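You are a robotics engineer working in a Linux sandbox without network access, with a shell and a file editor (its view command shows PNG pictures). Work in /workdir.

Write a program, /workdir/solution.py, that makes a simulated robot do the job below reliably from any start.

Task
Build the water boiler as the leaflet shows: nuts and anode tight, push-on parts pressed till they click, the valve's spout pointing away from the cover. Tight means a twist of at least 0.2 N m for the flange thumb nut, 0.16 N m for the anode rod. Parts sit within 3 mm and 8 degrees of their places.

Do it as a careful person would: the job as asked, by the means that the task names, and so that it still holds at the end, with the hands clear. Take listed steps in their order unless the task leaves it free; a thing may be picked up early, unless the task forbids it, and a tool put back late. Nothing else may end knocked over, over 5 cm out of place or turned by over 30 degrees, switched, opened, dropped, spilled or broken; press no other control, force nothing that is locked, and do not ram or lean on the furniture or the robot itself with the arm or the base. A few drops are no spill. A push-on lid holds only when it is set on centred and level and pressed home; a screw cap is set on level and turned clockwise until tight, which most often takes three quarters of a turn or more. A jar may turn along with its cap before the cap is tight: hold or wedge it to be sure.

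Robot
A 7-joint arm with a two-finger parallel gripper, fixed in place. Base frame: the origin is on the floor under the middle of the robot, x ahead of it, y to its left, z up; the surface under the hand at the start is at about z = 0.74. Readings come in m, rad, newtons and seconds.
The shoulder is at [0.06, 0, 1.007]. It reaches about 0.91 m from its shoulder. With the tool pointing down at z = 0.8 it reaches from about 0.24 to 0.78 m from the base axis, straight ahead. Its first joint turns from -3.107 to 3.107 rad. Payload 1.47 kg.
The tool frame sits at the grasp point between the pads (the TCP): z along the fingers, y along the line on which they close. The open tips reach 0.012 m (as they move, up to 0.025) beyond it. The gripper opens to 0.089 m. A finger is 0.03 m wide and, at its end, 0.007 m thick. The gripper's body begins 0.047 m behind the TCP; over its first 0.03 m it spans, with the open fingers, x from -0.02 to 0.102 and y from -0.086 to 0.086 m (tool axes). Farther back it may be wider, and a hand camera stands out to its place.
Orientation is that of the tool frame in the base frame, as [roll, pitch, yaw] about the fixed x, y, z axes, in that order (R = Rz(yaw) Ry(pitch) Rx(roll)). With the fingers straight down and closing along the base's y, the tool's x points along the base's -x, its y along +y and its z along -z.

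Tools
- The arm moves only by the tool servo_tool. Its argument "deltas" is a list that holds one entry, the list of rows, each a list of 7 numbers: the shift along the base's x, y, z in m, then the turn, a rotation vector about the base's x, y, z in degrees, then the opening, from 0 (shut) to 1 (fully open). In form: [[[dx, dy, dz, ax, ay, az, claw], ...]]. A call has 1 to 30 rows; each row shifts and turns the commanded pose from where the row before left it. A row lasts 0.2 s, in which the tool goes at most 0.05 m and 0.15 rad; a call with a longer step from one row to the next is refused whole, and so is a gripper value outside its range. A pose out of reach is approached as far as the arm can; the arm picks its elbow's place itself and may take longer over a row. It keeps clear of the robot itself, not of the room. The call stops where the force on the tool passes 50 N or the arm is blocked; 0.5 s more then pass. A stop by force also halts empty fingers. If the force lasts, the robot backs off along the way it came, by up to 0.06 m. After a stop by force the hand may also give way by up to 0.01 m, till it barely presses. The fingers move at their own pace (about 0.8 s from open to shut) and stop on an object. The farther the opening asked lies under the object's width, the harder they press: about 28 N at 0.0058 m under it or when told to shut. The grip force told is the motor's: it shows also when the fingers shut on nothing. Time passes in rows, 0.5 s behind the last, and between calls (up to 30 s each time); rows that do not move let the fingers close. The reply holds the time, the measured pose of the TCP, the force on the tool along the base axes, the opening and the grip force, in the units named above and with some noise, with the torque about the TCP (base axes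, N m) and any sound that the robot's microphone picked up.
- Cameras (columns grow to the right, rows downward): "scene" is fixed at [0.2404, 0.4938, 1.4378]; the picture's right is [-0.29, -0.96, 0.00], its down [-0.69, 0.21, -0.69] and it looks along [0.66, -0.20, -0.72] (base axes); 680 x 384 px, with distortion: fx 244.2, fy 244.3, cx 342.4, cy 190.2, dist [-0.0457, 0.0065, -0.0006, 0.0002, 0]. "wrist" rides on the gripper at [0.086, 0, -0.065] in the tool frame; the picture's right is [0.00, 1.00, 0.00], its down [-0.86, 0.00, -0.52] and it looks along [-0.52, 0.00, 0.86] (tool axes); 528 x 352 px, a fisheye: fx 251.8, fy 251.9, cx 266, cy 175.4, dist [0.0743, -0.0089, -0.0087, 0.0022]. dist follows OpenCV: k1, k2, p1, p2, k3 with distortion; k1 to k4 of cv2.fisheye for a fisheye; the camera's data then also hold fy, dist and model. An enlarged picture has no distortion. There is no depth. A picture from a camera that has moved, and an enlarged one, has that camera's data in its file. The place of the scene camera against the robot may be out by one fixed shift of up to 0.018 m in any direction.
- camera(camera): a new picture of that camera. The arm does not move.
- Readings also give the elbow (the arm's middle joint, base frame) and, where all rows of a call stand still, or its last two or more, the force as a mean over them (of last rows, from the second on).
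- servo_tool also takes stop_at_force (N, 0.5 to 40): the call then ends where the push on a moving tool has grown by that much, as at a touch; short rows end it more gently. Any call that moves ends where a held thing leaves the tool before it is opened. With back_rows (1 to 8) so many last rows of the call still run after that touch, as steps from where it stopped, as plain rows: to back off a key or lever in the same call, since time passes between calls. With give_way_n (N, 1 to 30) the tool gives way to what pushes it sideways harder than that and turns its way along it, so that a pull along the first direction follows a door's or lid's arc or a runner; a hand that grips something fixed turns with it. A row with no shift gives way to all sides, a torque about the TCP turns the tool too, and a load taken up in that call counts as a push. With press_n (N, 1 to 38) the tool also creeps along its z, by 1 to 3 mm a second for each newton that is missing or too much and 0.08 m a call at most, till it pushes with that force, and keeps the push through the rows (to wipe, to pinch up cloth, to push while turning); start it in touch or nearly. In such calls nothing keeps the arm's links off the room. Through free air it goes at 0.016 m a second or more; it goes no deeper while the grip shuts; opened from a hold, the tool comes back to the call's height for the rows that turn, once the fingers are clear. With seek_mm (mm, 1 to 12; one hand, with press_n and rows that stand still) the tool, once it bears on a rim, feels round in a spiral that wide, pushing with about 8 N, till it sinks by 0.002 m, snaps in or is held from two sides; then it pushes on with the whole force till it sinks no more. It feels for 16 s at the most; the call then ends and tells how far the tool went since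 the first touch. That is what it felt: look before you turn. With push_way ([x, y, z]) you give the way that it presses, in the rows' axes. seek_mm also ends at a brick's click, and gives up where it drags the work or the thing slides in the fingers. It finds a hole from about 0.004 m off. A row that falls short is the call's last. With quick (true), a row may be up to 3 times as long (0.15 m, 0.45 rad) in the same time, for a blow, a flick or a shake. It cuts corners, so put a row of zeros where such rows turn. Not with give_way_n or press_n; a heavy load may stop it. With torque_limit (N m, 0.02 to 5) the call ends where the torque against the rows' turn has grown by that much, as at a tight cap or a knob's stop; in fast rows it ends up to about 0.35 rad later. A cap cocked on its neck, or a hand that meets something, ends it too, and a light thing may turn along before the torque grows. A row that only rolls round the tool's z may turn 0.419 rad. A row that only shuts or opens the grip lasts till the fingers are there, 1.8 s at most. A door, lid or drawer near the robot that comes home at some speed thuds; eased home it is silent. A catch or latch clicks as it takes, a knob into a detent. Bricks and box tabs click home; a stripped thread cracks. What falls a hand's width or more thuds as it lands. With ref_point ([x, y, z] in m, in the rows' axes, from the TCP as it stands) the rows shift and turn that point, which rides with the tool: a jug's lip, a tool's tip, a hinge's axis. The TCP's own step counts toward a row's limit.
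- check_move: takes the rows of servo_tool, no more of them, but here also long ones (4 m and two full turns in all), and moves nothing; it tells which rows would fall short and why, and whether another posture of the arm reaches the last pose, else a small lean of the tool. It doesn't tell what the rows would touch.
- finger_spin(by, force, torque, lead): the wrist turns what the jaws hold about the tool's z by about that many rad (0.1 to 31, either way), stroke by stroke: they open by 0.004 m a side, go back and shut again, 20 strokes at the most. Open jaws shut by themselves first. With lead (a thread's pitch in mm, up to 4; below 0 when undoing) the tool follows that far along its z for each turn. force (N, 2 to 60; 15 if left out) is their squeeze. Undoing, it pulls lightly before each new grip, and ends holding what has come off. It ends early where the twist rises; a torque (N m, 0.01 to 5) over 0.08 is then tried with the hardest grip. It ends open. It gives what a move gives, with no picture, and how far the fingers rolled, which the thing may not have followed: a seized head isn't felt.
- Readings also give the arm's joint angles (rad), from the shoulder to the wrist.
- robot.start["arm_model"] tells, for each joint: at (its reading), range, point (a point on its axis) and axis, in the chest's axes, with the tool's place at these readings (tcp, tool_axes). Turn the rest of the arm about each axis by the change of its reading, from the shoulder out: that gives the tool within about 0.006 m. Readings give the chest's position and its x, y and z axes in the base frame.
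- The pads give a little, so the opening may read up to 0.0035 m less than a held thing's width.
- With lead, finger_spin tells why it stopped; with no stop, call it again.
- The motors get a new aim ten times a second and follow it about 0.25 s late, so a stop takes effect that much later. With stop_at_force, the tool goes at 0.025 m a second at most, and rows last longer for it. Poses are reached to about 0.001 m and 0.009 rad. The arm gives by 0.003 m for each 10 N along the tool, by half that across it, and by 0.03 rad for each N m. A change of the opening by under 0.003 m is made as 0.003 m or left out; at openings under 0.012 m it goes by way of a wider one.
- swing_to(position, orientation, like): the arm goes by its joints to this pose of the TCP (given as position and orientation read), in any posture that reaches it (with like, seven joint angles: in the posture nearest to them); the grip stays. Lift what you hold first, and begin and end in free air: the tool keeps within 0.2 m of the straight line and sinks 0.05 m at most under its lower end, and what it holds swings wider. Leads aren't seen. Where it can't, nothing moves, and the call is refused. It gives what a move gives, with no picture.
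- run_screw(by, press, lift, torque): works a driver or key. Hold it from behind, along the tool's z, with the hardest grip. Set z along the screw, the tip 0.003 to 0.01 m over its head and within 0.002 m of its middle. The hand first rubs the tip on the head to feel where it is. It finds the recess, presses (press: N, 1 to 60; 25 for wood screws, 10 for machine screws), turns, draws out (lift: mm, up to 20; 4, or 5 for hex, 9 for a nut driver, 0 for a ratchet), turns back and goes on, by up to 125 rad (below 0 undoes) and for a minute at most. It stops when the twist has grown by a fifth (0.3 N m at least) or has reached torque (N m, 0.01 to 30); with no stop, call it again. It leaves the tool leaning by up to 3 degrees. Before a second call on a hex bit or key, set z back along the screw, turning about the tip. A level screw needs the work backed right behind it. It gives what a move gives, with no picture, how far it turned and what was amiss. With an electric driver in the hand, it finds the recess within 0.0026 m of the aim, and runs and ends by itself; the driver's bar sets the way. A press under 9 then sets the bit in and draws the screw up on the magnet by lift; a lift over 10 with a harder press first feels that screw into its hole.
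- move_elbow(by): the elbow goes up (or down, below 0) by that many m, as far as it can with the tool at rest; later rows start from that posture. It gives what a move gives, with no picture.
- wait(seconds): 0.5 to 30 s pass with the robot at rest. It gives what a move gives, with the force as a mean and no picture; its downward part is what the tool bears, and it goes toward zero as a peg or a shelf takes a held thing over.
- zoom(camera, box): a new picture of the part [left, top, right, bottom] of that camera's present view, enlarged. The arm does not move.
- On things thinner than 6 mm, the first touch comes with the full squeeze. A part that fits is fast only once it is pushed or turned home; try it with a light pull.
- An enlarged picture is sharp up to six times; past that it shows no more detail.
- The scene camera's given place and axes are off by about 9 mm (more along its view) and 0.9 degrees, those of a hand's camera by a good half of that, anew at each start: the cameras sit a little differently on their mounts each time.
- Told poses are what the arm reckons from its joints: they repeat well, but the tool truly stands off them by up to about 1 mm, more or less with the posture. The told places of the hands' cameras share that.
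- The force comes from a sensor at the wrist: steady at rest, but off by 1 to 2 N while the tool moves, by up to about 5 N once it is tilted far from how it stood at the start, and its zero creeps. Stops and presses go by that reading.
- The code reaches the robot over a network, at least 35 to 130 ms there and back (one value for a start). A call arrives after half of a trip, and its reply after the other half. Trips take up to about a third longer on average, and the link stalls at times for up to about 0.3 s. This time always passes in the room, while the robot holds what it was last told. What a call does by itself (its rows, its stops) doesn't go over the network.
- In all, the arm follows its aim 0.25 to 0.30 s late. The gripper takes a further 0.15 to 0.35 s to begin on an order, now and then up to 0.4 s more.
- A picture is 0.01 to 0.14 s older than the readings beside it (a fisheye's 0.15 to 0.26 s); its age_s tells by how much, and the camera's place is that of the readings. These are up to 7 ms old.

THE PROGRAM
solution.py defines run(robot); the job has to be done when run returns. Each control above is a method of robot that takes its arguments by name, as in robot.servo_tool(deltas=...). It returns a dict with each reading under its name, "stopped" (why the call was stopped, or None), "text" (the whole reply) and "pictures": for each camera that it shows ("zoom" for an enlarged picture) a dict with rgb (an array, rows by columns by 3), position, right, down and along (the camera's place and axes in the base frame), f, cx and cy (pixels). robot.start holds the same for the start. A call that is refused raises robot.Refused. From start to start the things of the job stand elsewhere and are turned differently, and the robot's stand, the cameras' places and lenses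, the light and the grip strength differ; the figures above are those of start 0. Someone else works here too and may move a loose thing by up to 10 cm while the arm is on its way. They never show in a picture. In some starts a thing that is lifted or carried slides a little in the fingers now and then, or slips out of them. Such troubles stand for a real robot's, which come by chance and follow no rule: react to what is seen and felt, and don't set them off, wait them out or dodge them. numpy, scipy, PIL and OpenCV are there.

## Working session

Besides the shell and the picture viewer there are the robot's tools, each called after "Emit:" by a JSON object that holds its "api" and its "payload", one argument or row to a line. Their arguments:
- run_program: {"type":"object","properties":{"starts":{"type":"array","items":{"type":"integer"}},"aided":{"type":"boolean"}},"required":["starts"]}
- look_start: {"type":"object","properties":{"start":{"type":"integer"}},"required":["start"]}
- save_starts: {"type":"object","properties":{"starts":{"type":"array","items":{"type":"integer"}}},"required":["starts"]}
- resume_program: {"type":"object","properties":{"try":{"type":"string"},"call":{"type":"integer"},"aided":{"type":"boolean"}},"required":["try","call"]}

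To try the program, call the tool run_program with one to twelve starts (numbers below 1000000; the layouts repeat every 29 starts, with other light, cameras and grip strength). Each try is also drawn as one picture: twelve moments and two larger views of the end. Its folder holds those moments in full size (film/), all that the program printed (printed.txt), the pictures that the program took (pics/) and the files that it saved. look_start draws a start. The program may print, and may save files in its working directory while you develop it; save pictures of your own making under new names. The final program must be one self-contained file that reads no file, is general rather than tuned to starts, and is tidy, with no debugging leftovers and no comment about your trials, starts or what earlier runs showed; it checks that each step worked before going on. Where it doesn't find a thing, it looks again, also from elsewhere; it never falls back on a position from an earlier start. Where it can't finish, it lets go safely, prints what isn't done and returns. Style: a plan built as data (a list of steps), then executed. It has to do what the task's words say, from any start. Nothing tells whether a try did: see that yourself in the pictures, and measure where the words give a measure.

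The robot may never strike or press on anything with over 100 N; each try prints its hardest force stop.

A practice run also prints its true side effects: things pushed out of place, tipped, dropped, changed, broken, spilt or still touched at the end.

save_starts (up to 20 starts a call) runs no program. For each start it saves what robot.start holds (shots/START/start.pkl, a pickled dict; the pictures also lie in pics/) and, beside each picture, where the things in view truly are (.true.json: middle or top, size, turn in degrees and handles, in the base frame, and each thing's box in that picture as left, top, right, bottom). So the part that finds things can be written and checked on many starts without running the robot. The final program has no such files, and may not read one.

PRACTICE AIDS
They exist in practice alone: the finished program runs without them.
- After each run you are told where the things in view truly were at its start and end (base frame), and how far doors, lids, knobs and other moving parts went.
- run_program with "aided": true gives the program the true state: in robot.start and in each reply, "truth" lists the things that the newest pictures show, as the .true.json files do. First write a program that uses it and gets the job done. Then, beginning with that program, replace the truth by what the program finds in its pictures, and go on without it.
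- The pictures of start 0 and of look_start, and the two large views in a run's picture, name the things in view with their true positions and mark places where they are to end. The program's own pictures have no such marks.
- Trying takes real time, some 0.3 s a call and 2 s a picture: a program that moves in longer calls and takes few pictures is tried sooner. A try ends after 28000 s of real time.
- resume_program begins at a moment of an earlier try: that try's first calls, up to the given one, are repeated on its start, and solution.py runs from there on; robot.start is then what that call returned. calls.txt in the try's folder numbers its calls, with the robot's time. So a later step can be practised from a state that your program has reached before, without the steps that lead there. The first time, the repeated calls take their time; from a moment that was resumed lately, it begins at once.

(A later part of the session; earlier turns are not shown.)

```bash
cd /workdir && python3 - <<'E'
from ed import *
sub('src/75_pilot.py',('''                return True
            if arm.stopped and "left the tool" not in arm.stopped:
''','''                return True
            if "robot's body" in (arm.stopped or ""):
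                return False
            if arm.stopped and "left the tool" not in arm.stopped:
'''))
E
cat src/*.py > solution.py && python3 -m py_compile solution.py && rm -rf src_048 && cp -r src src_048 && sed -n 24,118p src/75_pilot.py && python3 - <<'E'
import ast,re,collections
s=open('solution.py').read(); t=ast.parse(s)
names=[n.name for n in ast.walk(t) if isinstance(n,(ast.FunctionDef,ast.ClassDef))]+[x.id for n in t.body if isinstance(n,ast.Assign) for g in n.targets for x in ast.walk(g) if isinstance(x,ast.Name)]
print('unused',[n for n in set(names) if len(re.findall(r'\b'+n+r'\b',s))<2 and n!='run'])
for f in ast.walk(t):
    if isinstance(f,ast.FunctionDef):
        st={x.id for x in ast.walk(f) if isinstance(x,ast.Name) and isinstance(x.ctx,ast.Store)}|{a.arg for a in f.args.args}
        ld={x.id for x in ast.walk(f) if isinstance(x,ast.Name) and isinstance(x.ctx,ast.Load)}
        if st-ld-{'_','self'}: print(f.name,st-ld-{'_','self'})
print('longest line',max(map(len,s.splitlines())),'open(' in s,'truth' in s,'pickle' in s,len(s.splitlines()))
E
md5sum solution.py
```

```text
    def route(self, joints, bulge, relief, by_joints):
        """Poses on the way to a posture and their cost. A held part is kept low, and well over the table."""
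        arm, hand = self.arm, hand_at(max(self.arm.width, self.arm.opening))
        cargo = apply(self.grip, self.held.shape.skin) if self.held else hand.tips
        body, stride = np.vstack([hand.fingers[::5], hand.rest, cargo]), 0.02 if self.held else 0.035
        # a part that is stood up on the way may sag in the fingers
        clearance = 0.014 + 0.4 * self.held.shape.reach * is_toppled(self.held.kind, self.held.pose) if self.held else 0.025
        rough = np.array([apply(arm.kinematics.forward(q)[0], body[::40]) for q in np.linspace(arm.joints, joints, 9)])
        shares = np.linspace(0, 1, 2 + int(norm(np.diff(rough, axis=0)).sum(0).max() / stride))
        postures = np.linspace(arm.joints, joints, len(shares))
        poses = np.array([arm.aim] + [arm.kinematics.forward(q)[0] for q in postures[1:]])
        if not by_joints:
            postures = itertools.accumulate(poses[1:], arm.kinematics.follow, initial=arm.joints)
        clouds = [np.vstack([apply(pose, body), arm.kinematics.forearm(q)]) - pose[:3, 3] for pose, q in zip(poses, postures)]
        asides = [bulge * np.sin(np.pi * share) * level(self.polar(pose[:3, 3])[1]) for pose, share in zip(poses, shares)]
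        lowest = np.where(bool(self.held and not by_joints) & (shares % 1 > 0), 0, poses[:, 2, 3])
        slopes = np.maximum(np.abs(np.subtract.outer(*[np.arange(len(shares))] * 2)) - 1, 0) * 1.2 * stride
        for _ in range(3):
            poses[:, :3, 3] += asides
            heights = [max(pose[2, 3] + clearance - relief.room(cloud + pose[:3, 3], 20).min(),
                           TABLE_Z + 0.045 - cloud[:, 2].min()) for pose, cloud in zip(poses, clouds)]
            poses[:, 2, 3] = (np.maximum(heights, lowest) - slopes).max(1)
            asides = np.array([arm.kinematics.overreach(pose) for pose in poses])
            if norm(asides).max() < 0.008:
                break
        else:
            return poses, np.inf
        poses[:, :3, 3] += asides
        places = poses[:, :2, 3]
        risk = (np.maximum(0.15 - self.scene.inland[tuple(cell_of(places).T)], 0)
                + np.maximum(norm(places - self.scene.shoulder[:2]) - 0.6, 0)).mean() if self.held else 0
        return poses, poses[:, 2, 3].mean() + 0.4 * abs(bulge) + risk

    def travel(self, goal):
        """Goes to the goal by rows, or else by the joints, which is slower but brings a flipped arm back round."""
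        joints = self.arm.kinematics.solve(goal, 0)
        if joints is None:
            raise Trouble("a pose is out of reach")
        if not any(self.cross(goal, joints, by_joints) for by_joints in (False, True)):
            raise Trouble("no free way was found")

    def cross(self, goal, joints, by_joints):
        """Goes straight up as far as needed, over what is in the way, and straight down; returns whether it got there."""
        arm, start, relief = self.arm, self.arm.joints, self.scene.relief(self.held)
        poses, cost = min((self.route(joints, bulge, relief, by_joints) for bulge in (0, -0.1, 0.1, -0.2)), key=lambda route: route[1])
        would_flip = not by_joints and is_flipped(functools.reduce(arm.kinematics.follow, poses, start), joints)
        if cost > 1.45 or would_flip or not self.cruise(poses[0]):
            return False
        is_over = self.swing_along(poses, np.linspace(start, joints, len(poses))) if by_joints else self.cruise(*poses[1:])
        if not is_over or not by_joints and is_flipped(arm.joints, joints):
            return False
        room = relief.room(arm.kinematics.forearm(arm.joints), 20).min(initial=1)
        arm.raise_elbow(room < arm.pose[2, 3] - goal[2, 3] + APPROACH + 0.03)
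        return self.cruise(goal)

    def cruise(self, *poses):
        is_there = len(poses) == 1 and norm(poses[0] - self.arm.aim).max() < MM
        return is_there or self.reach(*poses, step=0.03 if self.held else 0.045, rest=0)

    def swing_along(self, poses, postures):
        """Goes through the poses in short swings, each to about its posture; returns whether it got to their end."""
        arm = self.arm
        arm.fingers(arm.opening)
        for k in reversed(range(len(poses) - 1, 0, -3)):
            has_swung = arm.swing(poses[k], arm.kinematics.follow(postures[k], poses[k]))
            self.check_hold()
            if not has_swung:
                return False
        return True

    def reach(self, *poses, **options):
        """A move through free air, which has to end with the held part still there; returns whether it got to its goal."""
        arm = self.arm
        for _ in range(4):
            done = arm.move(*poses, **options)
            self.check_hold()
            if done:
                return True
            if "robot's body" in (arm.stopped or ""):
                return False
            if arm.stopped and "left the tool" not in arm.stopped:
                raise Trouble(f"the arm was stopped ({arm.stopped})")
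            arm.raise_elbow()
            poses = poses[np.argmin([norm(pose - arm.pose).sum() for pose in poses]):]
        return False

    def glide(self, *poses, **options):
        if not self.reach(*poses, **options):
            raise Trouble("the arm did not get where it was going")

    def rise(self, height):
        self.glide(shift(z=height) @ self.arm.aim, step=0.015)

    def check_hold(self):
        arm, thing = self.arm, self.held
unused []
edges {'eye'}
longest line 144 False False False 2375
3bd8c1d3e6ce0a79e3a80deb1b5fd389  solution.py
```

Emit:
{"api": "run_program", "payload": {
  "starts": [250,251,252,253,254,255,256,257,259,260,261,264]
}}

```text
start 250: the program ran to its end; ended at 3448 s after 1831 calls; force stops 0; side effects: none; picture: runs/048_start250/film.png
truly, at the start (base frame, m): boiler tank middle [0.478, 0.084, 0.812], turned 93.0 degrees; flange gasket middle [0.512, -0.4, 0.746], turned 65.0 degrees; heating element middle [0.388, -0.382, 0.794], turned -81.0 degrees; insulating bush middle [0.321, 0.316, 0.746], turned 52.0 degrees; insulating bush middle [0.281, 0.105, 0.746], turned -7.0 degrees; insulating bush middle [0.36, 0.415, 0.746], turned -67.0 degrees; insulating bush middle [0.282, 0.498, 0.746], turned 120.0 degrees; red pipe collar middle [0.299, 0.429, 0.745], turned -83.0 degrees; blue pipe collar middle [0.325, 0.165, 0.745], turned -18.0 degrees; flange thumb nut middle [0.312, -0.05, 0.747], turned -138.0 degrees; flange thumb nut middle [0.355, -0.283, 0.747], turned -45.0 degrees; flange thumb nut middle [0.639, -0.302, 0.747], turned 163.0 degrees; rod thermostat middle [0.674, -0.047, 0.759], turned -132.0 degrees; terminal cover middle [0.546, 0.384, 0.779], turned 105.0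 degrees; thermostat knob middle [0.411, 0.599, 0.749], turned 175.0 degrees; anode rod middle [0.275, -0.111, 0.747], turned -77.0 degrees
truly, at the end (base frame, m): boiler tank middle [0.478, 0.084, 0.812], turned 93.0 degrees; red pipe collar middle [0.422, 0.203, 0.845], turned 156.0 degrees; blue pipe collar middle [0.522, 0.208, 0.845], turned -161.0 degrees; terminal cover middle [0.482, 0.014, 0.879], turned 91.0 degrees; thermostat knob middle [0.482, 0.013, 0.928], turned 102.0 degrees; anode cap middle [0.456, 0.134, 0.853], turned 179.0 degrees; pilot lens middle [0.536, 0.138, 0.853], turned 4.0 degrees; safety valve middle [0.522, 0.215, 0.882], turned 92.0 degrees; pipe end cap middle [0.422, 0.203, 0.868], turned -50.0 degrees; water boiler leaflet middle [0.832, 0.171, 0.873], turned -83.0 degrees
The gasket is in place.
The element is in place.
bush: the bush is not in the fingers.
The bush is in place.
bush: the bush is not in the fingers.
The bush is in place.
The bush is in place.
bush: the bush is not in the fingers.
The bush is in place.
The nut is in place.
The nut is in place.
The nut is in place.
nut: the nut is not in the fingers.
nut: the nut is not in the fingers.
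The nut is in place.
The anode is in place.
The thermostat is in place.
The anode cap is in place.
The cover is in place.
The lamp is in place.
The knob is in place.
blue collar: the blue collar is caught on its way.
The blue collar is in place.
The red collar is in place.
The pipe cap is in place.
The valve is in place.
The boiler is built.

start 251: the program ran to its end; ended at 2563 s after 1319 calls; force stops 0; side effects: none; picture: runs/048_start251/film.png
truly, at the start (base frame, m): boiler tank middle [0.453, 0.058, 0.812], turned -91.0 degrees; flange gasket middle [0.654, -0.08, 0.746], turned -8.0 degrees; heating element middle [0.371, -0.418, 0.794], turned -87.0 degrees; insulating bush middle [0.529, 0.333, 0.746], turned -49.0 degrees; insulating bush middle [0.602, 0.467, 0.746], turned -133.0 degrees; insulating bush middle [0.345, 0.374, 0.746], turned -131.0 degrees; red pipe collar middle [0.302, 0.559, 0.745], turned -118.0 degrees; blue pipe collar middle [0.588, 0.551, 0.745], turned 6.0 degrees; flange thumb nut middle [0.665, -0.277, 0.747], turned 40.0 degrees; flange thumb nut middle [0.68, -0.177, 0.747], turned -17.0 degrees; flange thumb nut middle [0.431, -0.152, 0.747], turned -157.0 degrees; flange thumb nut middle [0.318, -0.095, 0.747], turned 76.0 degrees; rod thermostat middle [0.334, -0.325, 0.759], turned -180.0 degrees; terminal cover middle [0.654, 0.349, 0.779], turned 33.0 degrees; thermostat knob middle [0.424, 0.398, 0.749], turned 160.0 degrees; anode rod middle [0.522, -0.447, 0.752], turned -30.0 degrees
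truly, at the end (base frame, m): boiler tank middle [0.452, 0.058, 0.812], turned -91.0 degrees; red pipe collar middle [0.501, -0.065, 0.845], turned 150.0 degrees; blue pipe collar middle [0.401, -0.063, 0.845], turned 5.0 degrees; terminal cover middle [0.453, 0.128, 0.879], turned -2.0 degrees; thermostat knob middle [0.453, 0.128, 0.929], turned 122.0 degrees; anode cap middle [0.472, 0.006, 0.853], turned 21.0 degrees; pilot lens middle [0.392, 0.007, 0.853], turned -61.0 degrees; safety valve middle [0.401, -0.071, 0.882], turned -92.0 degrees; pipe end cap middle [0.501, -0.065, 0.868], turned -51.0 degrees; rod holder middle [0.543, -0.253, 0.785], turned -87.0 degrees
The gasket is in place.
The element is in place.
The bush is in place.
The bush is in place.
The bush is in place.
bush: the bush is no longer where it was.
The bush is in place.
The nut is in place.
The nut is in place.
The nut is in place.
The nut is in place.
The anode is in place.
The thermostat is in place.
The anode cap is in place.
The cover is in place.
The lamp is in place.
knob: the knob is not in the fingers.
The knob is in place.
The blue collar is in place.
red collar: the red collar is not in the fingers.
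The red collar is in place.
The pipe cap is in place.
The valve is in place.
The boiler is built.

start 252: the program ran to its end; ended at 2671 s after 1346 calls; force stops 0; side effects: none; picture: runs/048_start252/film.png
truly, at the start (base frame, m): boiler tank middle [0.422, -0.022, 0.812], turned 11.0 degrees; flange gasket middle [0.692, -0.43, 0.746], turned -89.0 degrees; heating element middle [0.382, -0.478, 0.794], turned -83.0 degrees; insulating bush middle [0.373, 0.189, 0.746], turned -137.0 degrees; insulating bush middle [0.271, 0.15, 0.746], turned -20.0 degrees; insulating bush middle [0.44, 0.348, 0.746], turned 135.0 degrees; insulating bush middle [0.298, 0.234, 0.746], turned -71.0 degrees; red pipe collar middle [0.239, 0.351, 0.745], turned 156.0 degrees; blue pipe collar middle [0.356, 0.404, 0.745], turned 52.0 degrees; flange thumb nut middle [0.333, -0.245, 0.747], turned -175.0 degrees; flange thumb nut middle [0.418, -0.209, 0.747], turned -66.0 degrees; flange thumb nut middle [0.552, -0.143, 0.747], turned -69.0 degrees; rod thermostat middle [0.658, -0.176, 0.759], turned 157.0 degrees; terminal cover middle [0.595, 0.43, 0.779], turned -167.0 degrees; thermostat knob middle [0.451, 0.232, 0.749], turned -89.0 degrees; anode rod middle [0.548, -0.397, 0.751], turned -92.0 degrees
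truly, at the end (base frame, m): boiler tank middle [0.422, -0.022, 0.812], turned 11.0 degrees; red pipe collar middle [0.532, 0.049, 0.845], turned -29.0 degrees; blue pipe collar middle [0.551, -0.049, 0.845], turned -133.0 degrees; terminal cover middle [0.353, -0.035, 0.879], turned -169.0 degrees; thermostat knob middle [0.353, -0.035, 0.929], turned -79.0 degrees; anode cap middle [0.469, 0.007, 0.853], turned 41.0 degrees; pilot lens middle [0.485, -0.071, 0.854], turned -21.0 degrees; safety valve middle [0.559, -0.047, 0.882], turned 9.0 degrees; pipe end cap middle [0.533, 0.05, 0.868], turned -63.0 degrees; rod holder middle [0.556, -0.268, 0.785], turned -83.0 degrees; water boiler leaflet middle [0.819, 0.025, 0.873], turned -83.0 degrees
The gasket is in place.
The element is in place.
bush: the fingers did not close on the bush as they should.
The bush is in place.
The bush is in place.
The bush is in place.
The bush is in place.
The nut is in place.
The nut is in place.
The nut is in place.
The nut is in place.
The anode is in place.
The thermostat is in place.
The anode cap is in place.
The cover is in place.
The lamp is in place.
The knob is in place.
The blue collar is in place.
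The red collar is in place.
The pipe cap is in place.
The valve is in place.
The boiler is built.

start 253: the program ran to its end; ended at 4736 s after 3014 calls; force stops 0; side effects: boiler nut on the floor; picture: runs/048_start253/film.png
truly, at the start (base frame, m): boiler tank middle [0.429, 0.355, 0.812], turned -43.0 degrees; flange gasket middle [0.651, 0.357, 0.746], turned 94.0 degrees; heating element middle [0.631, -0.019, 0.794], turned -49.0 degrees; insulating bush middle [0.015, 0.623, 0.746], turned 28.0 degrees; insulating bush middle [0.251, 0.31, 0.746], turned -159.0 degrees; insulating bush middle [0.046, 0.524, 0.746], turned 123.0 degrees; insulating bush middle [0.057, 0.678, 0.746], turned 13.0 degrees; red pipe collar middle [0.159, 0.536, 0.745], turned 78.0 degrees; blue pipe collar middle [0.112, 0.613, 0.745], turned 12.0 degrees; flange thumb nut middle [0.797, 0.209, 0.747], turned -81.0 degrees; flange thumb nut middle [0.351, 0.235, 0.747], turned 160.0 degrees; flange thumb nut middle [0.482, 0.143, 0.747], turned -43.0 degrees; flange thumb nut middle [0.566, 0.124, 0.747], turned 13.0 degrees; rod thermostat middle [0.568, 0.47, 0.759], turned -127.0 degrees; terminal cover middle [0.341, 0.622, 0.779], turned -40.0 degrees; thermostat knob middle [0.188, 0.439, 0.749], turned 159.0 degrees
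truly, at the end (base frame, m): boiler tank middle [0.429, 0.354, 0.812], turned -42.0 degrees; heating element middle [0.377, 0.403, 0.831], turned 48.0 degrees; insulating bush middle [0.38, 0.343, 0.862], turned 38.0 degrees; insulating bush middle [0.374, 0.461, 0.862], turned 73.0 degrees; insulating bush middle [0.436, 0.404, 0.862], turned -30.0 degrees; red pipe collar middle [0.179, 0.401, 0.745], turned -65.0 degrees; blue pipe collar middle [0.079, 0.581, 0.745], turned -45.0 degrees; flange thumb nut middle [0.797, 0.209, 0.747], turned -81.0 degrees; flange thumb nut middle [0.318, 0.399, 0.875], turned -95.0 degrees; flange thumb nut middle [0.437, 0.404, 0.875], turned -4.0 degrees; rod thermostat middle [-0.101, 0.68, 0.759], turned -90.0 degrees; terminal cover middle [0.2, 0.56, 0.779], turned -89.0 degrees; thermostat knob middle [0.199, 0.46, 0.749], turned -148.0 degrees; anode rod middle [0.319, 0.621, 0.751], turned 95.0 degrees; anode cap middle [0.019, 0.56, 0.753], turned -156.0 degrees; pilot lens middle [0.73, 0.047, 0.749], turned 173.0 degrees
The gasket is in place.
The element is in place.
The bush is in place.
The bush is in place.
The bush is in place.
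The bush is in place.
nut: the nut is not in the fingers.
nut: the nut is not in the fingers.
nut: no free way was found.
While getting clear: no free way was found.
While getting clear: no free way was found.
While getting clear: no free way was found.
nut: the nut is not in the fingers.
The nut is in place.
The nut is in place.
nut: the nut was not found.
nut: the nut was not found.
nut: the nut was not found.
nut: the nut was not found.
nut: the nut was not found.
nut: the cover is not in the fingers.
nut: the nut was not found.
Not done: nut, nut, anode, thermostat, anode cap, cover, lamp, knob, blue collar, red collar, pipe cap, valve

start 254: the program ran to its end; ended at 2380 s after 1228 calls; force stops 0; side effects: none; picture: runs/048_start254/film.png
truly, at the start (base frame, m): boiler tank middle [0.516, -0.002, 0.812], turned 26.0 degrees; flange gasket middle [0.38, -0.227, 0.746], turned -84.0 degrees; heating element middle [0.322, -0.478, 0.794], turned -98.0 degrees; insulating bush middle [0.38, 0.299, 0.746], turned 73.0 degrees; insulating bush middle [0.296, -0.018, 0.746], turned -9.0 degrees; insulating bush middle [0.474, 0.399, 0.746], turned -100.0 degrees; red pipe collar middle [0.314, 0.379, 0.745], turned -110.0 degrees; blue pipe collar middle [0.562, 0.45, 0.745], turned 71.0 degrees; flange thumb nut middle [0.264, -0.262, 0.747], turned 35.0 degrees; flange thumb nut middle [0.291, -0.079, 0.747], turned 102.0 degrees; flange thumb nut middle [0.669, -0.21, 0.747], turned -88.0 degrees; flange thumb nut middle [0.293, -0.21, 0.747], turned 104.0 degrees; rod thermostat middle [0.41, -0.335, 0.759], turned 128.0 degrees; terminal cover middle [0.575, 0.26, 0.779], turned -97.0 degrees; thermostat knob middle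 [0.401, 0.395, 0.749], turned 99.0 degrees; anode rod middle [0.605, -0.343, 0.751], turned -18.0 degrees
truly, at the end (base frame, m): boiler tank middle [0.516, -0.002, 0.812], turned 26.0 degrees; red pipe collar middle [0.605, 0.095, 0.845], turned 73.0 degrees; blue pipe collar middle [0.648, 0.006, 0.845], turned 127.0 degrees; terminal cover middle [0.453, -0.033, 0.879], turned -153.0 degrees; thermostat knob middle [0.453, -0.033, 0.929], turned 33.0 degrees; anode cap middle [0.555, 0.038, 0.853], turned -175.0 degrees; pilot lens middle [0.589, -0.034, 0.853], turned 41.0 degrees; safety valve middle [0.655, 0.008, 0.882], turned 24.0 degrees; pipe end cap middle [0.605, 0.096, 0.868], turned 79.0 degrees; water boiler leaflet middle [0.826, 0.043, 0.873], turned -96.0 degrees; rod holder middle [0.509, -0.305, 0.785], turned -94.0 degrees
The gasket is in place.
The element is in place.
The bush is in place.
The bush is in place.
The bush is in place.
The bush is in place.
The nut is in place.
The nut is in place.
The nut is in place.
The nut is in place.
The anode is in place.
The thermostat is in place.
The anode cap is in place.
The cover is in place.
The lamp is in place.
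The knob is in place.
The blue collar is in place.
The red collar is in place.
The pipe cap is in place.
The valve is in place.
The boiler is built.

start 255: the program ran to its end; ended at 3237 s after 1785 calls; force stops 0; side effects: none; picture: runs/048_start255/film.png
truly, at the start (base frame, m): boiler tank middle [0.632, 0.066, 0.812], turned -173.0 degrees; flange gasket middle [0.755, -0.256, 0.746], turned 55.0 degrees; heating element middle [0.501, -0.252, 0.794], turned -66.0 degrees; insulating bush middle [0.38, 0.299, 0.746], turned -123.0 degrees; insulating bush middle [0.401, 0.516, 0.746], turned 155.0 degrees; insulating bush middle [0.757, 0.452, 0.746], turned 52.0 degrees; insulating bush middle [0.404, 0.155, 0.746], turned 51.0 degrees; red pipe collar middle [0.489, 0.574, 0.745], turned -8.0 degrees; blue pipe collar middle [0.624, 0.555, 0.745], turned -105.0 degrees; flange thumb nut middle [0.43, -0.09, 0.747], turned -142.0 degrees; flange thumb nut middle [0.395, 0.006, 0.747], turned -102.0 degrees; flange thumb nut middle [0.491, -0.403, 0.747], turned -142.0 degrees; flange thumb nut middle [0.525, -0.101, 0.747], turned -20.0 degrees; rod thermostat middle [0.703, -0.123, 0.759], turned 77.0 degrees; terminal cover middle [0.655, 0.29, 0.779], turned -50.0 degrees; thermostat knob middle [0.487, 0.314, 0.749], turned -19.0 degrees
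truly, at the end (base frame, m): boiler tank middle [0.632, 0.066, 0.812], turned -173.0 degrees; red pipe collar middle [0.517, 0.002, 0.845], turned 159.0 degrees; blue pipe collar middle [0.506, 0.102, 0.845], turned -143.0 degrees; terminal cover middle [0.702, 0.074, 0.879], turned -82.0 degrees; thermostat knob middle [0.702, 0.074, 0.929], turned -56.0 degrees; anode cap middle [0.583, 0.04, 0.853], turned 67.0 degrees; pilot lens middle [0.574, 0.12, 0.853], turned 131.0 degrees; safety valve middle [0.498, 0.101, 0.882], turned -174.0 degrees; pipe end cap middle [0.517, 0.002, 0.868], turned 12.0 degrees; element holder middle [0.501, -0.252, 0.777], turned -66.0 degrees
gasket: the gasket is not in the fingers.
The gasket is in place.
The element is in place.
The bush is in place.
The bush is in place.
The bush is in place.
The bush is in place.
The nut is in place.
The nut is in place.
The nut is in place.
The nut is in place.
The anode is in place.
The thermostat is in place.
The anode cap is in place.
The cover is in place.
The lamp is in place.
The knob is in place.
The blue collar is in place.
red collar: the red collar is caught on its way.
red collar: the red collar is caught on its way.
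The red collar is in place.
The pipe cap is in place.
The valve is in place.
The boiler is built.

start 256: the program ran to its end; ended at 2509 s after 1298 calls; force stops 0; side effects: none; picture: runs/048_start256/film.png
truly, at the start (base frame, m): boiler tank middle [0.434, -0.005, 0.812], turned -85.0 degrees; flange gasket middle [0.247, -0.06, 0.746], turned -11.0 degrees; heating element middle [0.359, -0.479, 0.794], turned -90.0 degrees; insulating bush middle [0.224, 0.287, 0.746], turned -129.0 degrees; insulating bush middle [0.561, 0.125, 0.746], turned 101.0 degrees; insulating bush middle [0.291, 0.125, 0.746], turned 46.0 degrees; insulating bush middle [0.235, 0.14, 0.746], turned -158.0 degrees; red pipe collar middle [0.608, 0.181, 0.745], turned -20.0 degrees; blue pipe collar middle [0.439, 0.474, 0.745], turned 161.0 degrees; flange thumb nut middle [0.396, -0.23, 0.747], turned -29.0 degrees; flange thumb nut middle [0.309, -0.272, 0.747], turned 70.0 degrees; flange thumb nut middle [0.439, -0.3, 0.747], turned 178.0 degrees; flange thumb nut middle [0.559, -0.425, 0.747], turned -159.0 degrees; rod thermostat middle [0.592, -0.206, 0.759], turned -130.0 degrees; terminal cover middle [0.41, 0.305, 0.779], turned 135.0 degrees; thermostat knob middle [0.289, 0.037, 0.749], turned -6.0 degrees
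truly, at the end (base frame, m): boiler tank middle [0.433, -0.005, 0.812], turned -85.0 degrees; red pipe collar middle [0.494, -0.121, 0.845], turned -10.0 degrees; blue pipe collar middle [0.394, -0.131, 0.845], turned 104.0 degrees; terminal cover middle [0.426, 0.065, 0.879], turned 96.0 degrees; thermostat knob middle [0.426, 0.065, 0.929], turned 150.0 degrees; anode cap middle [0.458, -0.055, 0.853], turned 163.0 degrees; pilot lens middle [0.378, -0.062, 0.853], turned -77.0 degrees; safety valve middle [0.395, -0.139, 0.882], turned -85.0 degrees; pipe end cap middle [0.494, -0.122, 0.868], turned -85.0 degrees; rod holder middle [0.516, -0.288, 0.785], turned -85.0 degrees; element holder middle [0.359, -0.479, 0.777], turned -90.0 degrees
The gasket is in place.
The element is in place.
The bush is in place.
The bush is in place.
The bush is in place.
The bush is in place.
The nut is in place.
The nut is in place.
The nut is in place.
The nut is in place.
The anode is in place.
The thermostat is in place.
The anode cap is in place.
The cover is in place.
The lamp is in place.
The knob is in place.
blue collar: the blue collar is not in the fingers.
The blue collar is in place.
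The red collar is in place.
The pipe cap is in place.
The valve is in place.
The boiler is built.

start 257: the program ran to its end; ended at 2815 s after 1457 calls; force stops 0; side effects: none; picture: runs/048_start257/film.png
truly, at the start (base frame, m): boiler tank middle [0.438, 0.416, 0.812], turned -129.0 degrees; flange gasket middle [0.406, 0.161, 0.746], turned -23.0 degrees; heating element middle [0.602, 0.096, 0.794], turned -42.0 degrees; insulating bush middle [0.594, 0.344, 0.746], turned 125.0 degrees; insulating bush middle [0.363, 0.54, 0.746], turned 119.0 degrees; insulating bush middle [0.068, 0.425, 0.746], turned -90.0 degrees; insulating bush middle [0.301, 0.777, 0.746], turned 107.0 degrees; red pipe collar middle [0.225, 0.638, 0.745], turned 144.0 degrees; blue pipe collar middle [-0.004, 0.489, 0.745], turned 11.0 degrees; flange thumb nut middle [0.321, 0.233, 0.747], turned 126.0 degrees; flange thumb nut middle [0.565, 0.311, 0.747], turned 33.0 degrees; flange thumb nut middle [0.711, 0.08, 0.747], turned -64.0 degrees; flange thumb nut middle [0.452, 0.216, 0.747], turned -22.0 degrees; rod thermostat middle [0.829, 0.181, 0.759], turned 63.0 degrees; terminal cover middle [0.211, 0.491, 0.779], turned 61.0 degrees; thermostat knob middle [0.051, 0.65, 0.749], turned 129.0 degrees
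truly, at the end (base frame, m): boiler tank middle [0.438, 0.416, 0.812], turned -129.0 degrees; red pipe collar middle [0.399, 0.291, 0.845], turned 105.0 degrees; blue pipe collar middle [0.321, 0.353, 0.845], turned -38.0 degrees; terminal cover middle [0.482, 0.471, 0.879], turned 51.0 degrees; thermostat knob middle [0.482, 0.471, 0.928], turned 75.0 degrees; anode cap middle [0.42, 0.363, 0.853], turned 112.0 degrees; pilot lens middle [0.358, 0.414, 0.853], turned -92.0 degrees; safety valve middle [0.318, 0.349, 0.883], turned -129.0 degrees; pipe end cap middle [0.399, 0.29, 0.868], turned -20.0 degrees
The gasket is in place.
The element is in place.
The bush is in place.
The bush is in place.
The bush is in place.
The bush is in place.
The nut is in place.
The nut is in place.
nut: the nut is not in the fingers.
nut: the nut is not in the fingers.
The nut is in place.
The nut is in place.
The anode is in place.
The thermostat is in place.
The anode cap is in place.
The cover is in place.
lamp: the lamp is not in the fingers.
The lamp is in place.
The knob is in place.
The blue collar is in place.
The red collar is in place.
The pipe cap is in place.
The valve is in place.
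The boiler is built.

start 259: the program ran to its end; ended at 2672 s after 1448 calls; force stops 0; side effects: none; picture: runs/048_start259/film.png
truly, at the start (base frame, m): boiler tank middle [0.473, 0.059, 0.812], turned -82.0 degrees; flange gasket middle [0.294, 0.139, 0.746], turned -138.0 degrees; heating element middle [0.418, -0.441, 0.794], turned -113.0 degrees; insulating bush middle [0.355, 0.34, 0.746], turned -177.0 degrees; insulating bush middle [0.277, 0.207, 0.746], turned -136.0 degrees; insulating bush middle [0.423, 0.299, 0.746], turned -120.0 degrees; insulating bush middle [0.271, 0.294, 0.746], turned -155.0 degrees; red pipe collar middle [0.647, 0.175, 0.745], turned 126.0 degrees; blue pipe collar middle [0.603, 0.54, 0.745], turned 87.0 degrees; flange thumb nut middle [0.576, -0.126, 0.747], turned 81.0 degrees; flange thumb nut middle [0.638, 0.03, 0.747], turned 89.0 degrees; flange thumb nut middle [0.665, -0.264, 0.747], turned 15.0 degrees; flange thumb nut middle [0.38, -0.313, 0.747], turned -2.0 degrees; rod thermostat middle [0.346, -0.076, 0.759], turned -79.0 degrees; terminal cover middle [0.593, 0.346, 0.779], turned -79.0 degrees; thermostat knob middle [0.298, 0.564, 0.749], turned -124.0 degrees
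truly, at the end (base frame, m): boiler tank middle [0.473, 0.059, 0.812], turned -82.0 degrees; red pipe collar middle [0.54, -0.054, 0.845], turned 149.0 degrees; blue pipe collar middle [0.441, -0.069, 0.845], turned 66.0 degrees; terminal cover middle [0.464, 0.129, 0.879], turned -82.0 degrees; thermostat knob middle [0.464, 0.129, 0.929], turned -175.0 degrees; anode cap middle [0.5, 0.011, 0.853], turned 107.0 degrees; pilot lens middle [0.421, -0.001, 0.853], turned -57.0 degrees; safety valve middle [0.442, -0.076, 0.882], turned -81.0 degrees; pipe end cap middle [0.54, -0.055, 0.868], turned 6.0 degrees; rod holder middle [0.572, -0.255, 0.785], turned -61.0 degrees
The gasket is in place.
The element is in place.
The bush is in place.
The bush is in place.
The bush is in place.
The bush is in place.
The nut is in place.
The nut is in place.
The nut is in place.
The nut is in place.
The anode is in place.
The thermostat is in place.
The anode cap is in place.
The cover is in place.
The lamp is in place.
The knob is in place.
The blue collar is in place.
The red collar is in place.
The pipe cap is in place.
valve: the valve is not in the fingers.
The valve is in place.
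The boiler is built.

start 260: the program ran to its end; ended at 4506 s after 2872 calls; force stops 0; side effects: boiler lamp on the floor; picture: runs/048_start260/film.png
truly, at the start (base frame, m): boiler tank middle [0.364, 0.358, 0.812], turned -43.0 degrees; flange gasket middle [0.47, 0.117, 0.746], turned -159.0 degrees; heating element middle [0.642, 0.018, 0.794], turned -58.0 degrees; insulating bush middle [0.224, 0.206, 0.746], turned 167.0 degrees; insulating bush middle [0.425, 0.551, 0.746], turned 88.0 degrees; insulating bush middle [0.287, 0.265, 0.746], turned -139.0 degrees; insulating bush middle [0.356, 0.555, 0.746], turned -160.0 degrees; red pipe collar middle [0.242, 0.286, 0.745], turned 46.0 degrees; blue pipe collar middle [0.064, 0.735, 0.745], turned 138.0 degrees; flange thumb nut middle [0.46, 0.472, 0.747], turned -114.0 degrees; flange thumb nut middle [0.558, 0.379, 0.747], turned -21.0 degrees; flange thumb nut middle [0.52, 0.18, 0.747], turned 40.0 degrees; flange thumb nut middle [0.818, 0.173, 0.747], turned 76.0 degrees; rod thermostat middle [0.319, 0.152, 0.759], turned -109.0 degrees; terminal cover middle [0.2, 0.582, 0.779], turned -141.0 degrees; thermostat knob middle [-0.026, 0.494, 0.749], turned 76.0 degrees
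truly, at the end (base frame, m): boiler tank middle [0.364, 0.358, 0.812], turned -43.0 degrees; red pipe collar middle [0.181, 0.542, 0.745], turned -74.0 degrees; blue pipe collar middle [-0.061, 0.581, 0.745], turned -163.0 degrees; terminal cover middle [0.313, 0.405, 0.879], turned -131.0 degrees; thermostat knob middle [-0.02, 0.521, 0.749], turned 136.0 degrees; anode cap middle [0.416, 0.337, 0.853], turned -152.0 degrees; safety valve middle [0.08, 0.574, 0.768], turned -92.0 degrees; pipe end cap middle [0.08, 0.461, 0.753], turned 34.0 degrees
The gasket is in place.
The element is in place.
The bush is in place.
The bush is in place.
The bush is in place.
The bush is in place.
The nut is in place.
The nut is in place.
The nut is in place.
The nut is in place.
The anode is in place.
The thermostat is in place.
The anode cap is in place.
The cover is in place.
lamp: the lamp is not in the fingers.
lamp: no way was found to take the lamp.
lamp: no way was found to take the lamp.
lamp: the lamp was not found.
lamp: no way was found to take the lamp.
lamp: no way was found to take the lamp.
lamp: no way was found to take the lamp.
lamp: the lamp was not found.
lamp: the lamp was not found.
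lamp: the lamp was not found.
lamp: no way was found to take the lamp.
Not done: lamp, knob, blue collar, red collar, pipe cap, valve

start 261: the program ran to its end; ended at 2313 s after 1155 calls; force stops 0; side effects: none; picture: runs/048_start261/film.png
truly, at the start (base frame, m): boiler tank middle [0.505, 0.05, 0.812], turned -91.0 degrees; flange gasket middle [0.679, -0.133, 0.746], turned -87.0 degrees; heating element middle [0.356, -0.414, 0.794], turned -85.0 degrees; insulating bush middle [0.342, 0.352, 0.746], turned -173.0 degrees; insulating bush middle [0.531, 0.25, 0.746], turned 11.0 degrees; insulating bush middle [0.414, 0.47, 0.746], turned 83.0 degrees; insulating bush middle [0.309, 0.188, 0.746], turned -112.0 degrees; red pipe collar middle [0.334, 0.093, 0.745], turned 51.0 degrees; blue pipe collar middle [0.533, 0.489, 0.745], turned -131.0 degrees; flange thumb nut middle [0.298, -0.116, 0.747], turned 12.0 degrees; flange thumb nut middle [0.354, -0.178, 0.747], turned -82.0 degrees; flange thumb nut middle [0.65, -0.362, 0.747], turned 51.0 degrees; rod thermostat middle [0.651, -0.004, 0.759], turned 74.0 degrees; terminal cover middle [0.729, 0.37, 0.779], turned 119.0 degrees; thermostat knob middle [0.595, 0.521, 0.749], turned -94.0 degrees; anode rod middle [0.269, -0.249, 0.749], turned -129.0 degrees
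truly, at the end (base frame, m): boiler tank middle [0.505, 0.05, 0.812], turned -91.0 degrees; red pipe collar middle [0.553, -0.072, 0.845], turned -7.0 degrees; blue pipe collar middle [0.453, -0.071, 0.845], turned -135.0 degrees; terminal cover middle [0.506, 0.12, 0.879], turned 88.0 degrees; thermostat knob middle [0.506, 0.121, 0.929], turned -123.0 degrees; anode cap middle [0.524, -0.002, 0.853], turned -27.0 degrees; pilot lens middle [0.444, 0.0, 0.853], turned -31.0 degrees; safety valve middle [0.453, -0.078, 0.882], turned -93.0 degrees; pipe end cap middle [0.553, -0.072, 0.868], turned 85.0 degrees; rod holder middle [0.538, -0.237, 0.785], turned -91.0 degrees; element holder middle [0.356, -0.414, 0.777], turned -85.0 degrees
The gasket is in place.
The element is in place.
The bush is in place.
The bush is in place.
The bush is in place.
The bush is in place.
The nut is in place.
The nut is in place.
The nut is in place.
The nut is in place.
The anode is in place.
The thermostat is in place.
The anode cap is in place.
The cover is in place.
The lamp is in place.
The knob is in place.
The blue collar is in place.
The red collar is in place.
The pipe cap is in place.
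The valve is in place.
The boiler is built.

start 264: the program ran to its end; ended at 2595 s after 1374 calls; force stops 0; side effects: none; picture: runs/048_start264/film.png
truly, at the start (base frame, m): boiler tank middle [0.495, -0.085, 0.812], turned -91.0 degrees; flange gasket middle [0.348, -0.249, 0.746], turned -104.0 degrees; heating element middle [0.347, -0.503, 0.794], turned -88.0 degrees; insulating bush middle [0.316, -0.091, 0.746], turned 56.0 degrees; insulating bush middle [0.403, 0.132, 0.746], turned -174.0 degrees; insulating bush middle [0.562, 0.316, 0.746], turned 99.0 degrees; insulating bush middle [0.579, 0.222, 0.746], turned 46.0 degrees; red pipe collar middle [0.356, 0.004, 0.745], turned -27.0 degrees; blue pipe collar middle [0.435, 0.469, 0.745], turned 48.0 degrees; flange thumb nut middle [0.663, -0.192, 0.747], turned -57.0 degrees; flange thumb nut middle [0.366, -0.145, 0.747], turned -92.0 degrees; flange thumb nut middle [0.506, -0.535, 0.747], turned -154.0 degrees; flange thumb nut middle [0.453, -0.575, 0.747], turned 33.0 degrees; rod thermostat middle [0.381, -0.35, 0.759], turned -180.0 degrees; terminal cover middle [0.682, 0.069, 0.779], turned -92.0 degrees; thermostat knob middle [0.529, 0.137, 0.749], turned 11.0 degrees
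truly, at the end (base frame, m): boiler tank middle [0.495, -0.085, 0.812], turned -91.0 degrees; red pipe collar middle [0.543, -0.207, 0.845], turned -159.0 degrees; blue pipe collar middle [0.444, -0.207, 0.845], turned -33.0 degrees; terminal cover middle [0.496, -0.015, 0.879], turned -91.0 degrees; thermostat knob middle [0.497, -0.014, 0.928], turned -55.0 degrees; anode cap middle [0.515, -0.137, 0.853], turned 17.0 degrees; pilot lens middle [0.435, -0.136, 0.853], turned -79.0 degrees; safety valve middle [0.444, -0.214, 0.882], turned -89.0 degrees; pipe end cap middle [0.544, -0.207, 0.868], turned 161.0 degrees; rod holder middle [0.547, -0.376, 0.785], turned -91.0 degrees; element holder middle [0.347, -0.503, 0.777], turned -88.0 degrees
The gasket is in place.
The element is in place.
The bush is in place.
The bush is in place.
The bush is in place.
The bush is in place.
The nut is in place.
The nut is in place.
The nut is in place.
The nut is in place.
The anode is in place.
The thermostat is in place.
The anode cap is in place.
The cover is in place.
The lamp is in place.
The knob is in place.
The blue collar is in place.
The red collar is in place.
The pipe cap is in place.
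The valve is in place.
The boiler is built.
```

```bash
cd /workdir && cp -al runs/048_* keep/ ; ls keep | tail -20; md5sum solution.py; wc -l src/*
```

```text
047_start245
047_start246
047_start247
047_start248
047_start249
047_start258
047_start262
047_start263
048_start250
048_start251
048_start252
048_start253
048_start254
048_start255
048_start256
048_start257
048_start259
048_start260
048_start261
048_start264
3bd8c1d3e6ce0a79e3a80deb1b5fd389  solution.py
   107 src/00_head.py
   205 src/10_solids.py
    98 src/20_parts.py
    23 src/25_colours.py
   230 src/30_fit.py
   223 src/40_arm.py
   178 src/60_find.py
   163 src/62_study.py
   190 src/65_scene.py
   198 src/70_plan.py
   251 src/75_pilot.py
   509 src/80_build.py
  2375 total
```

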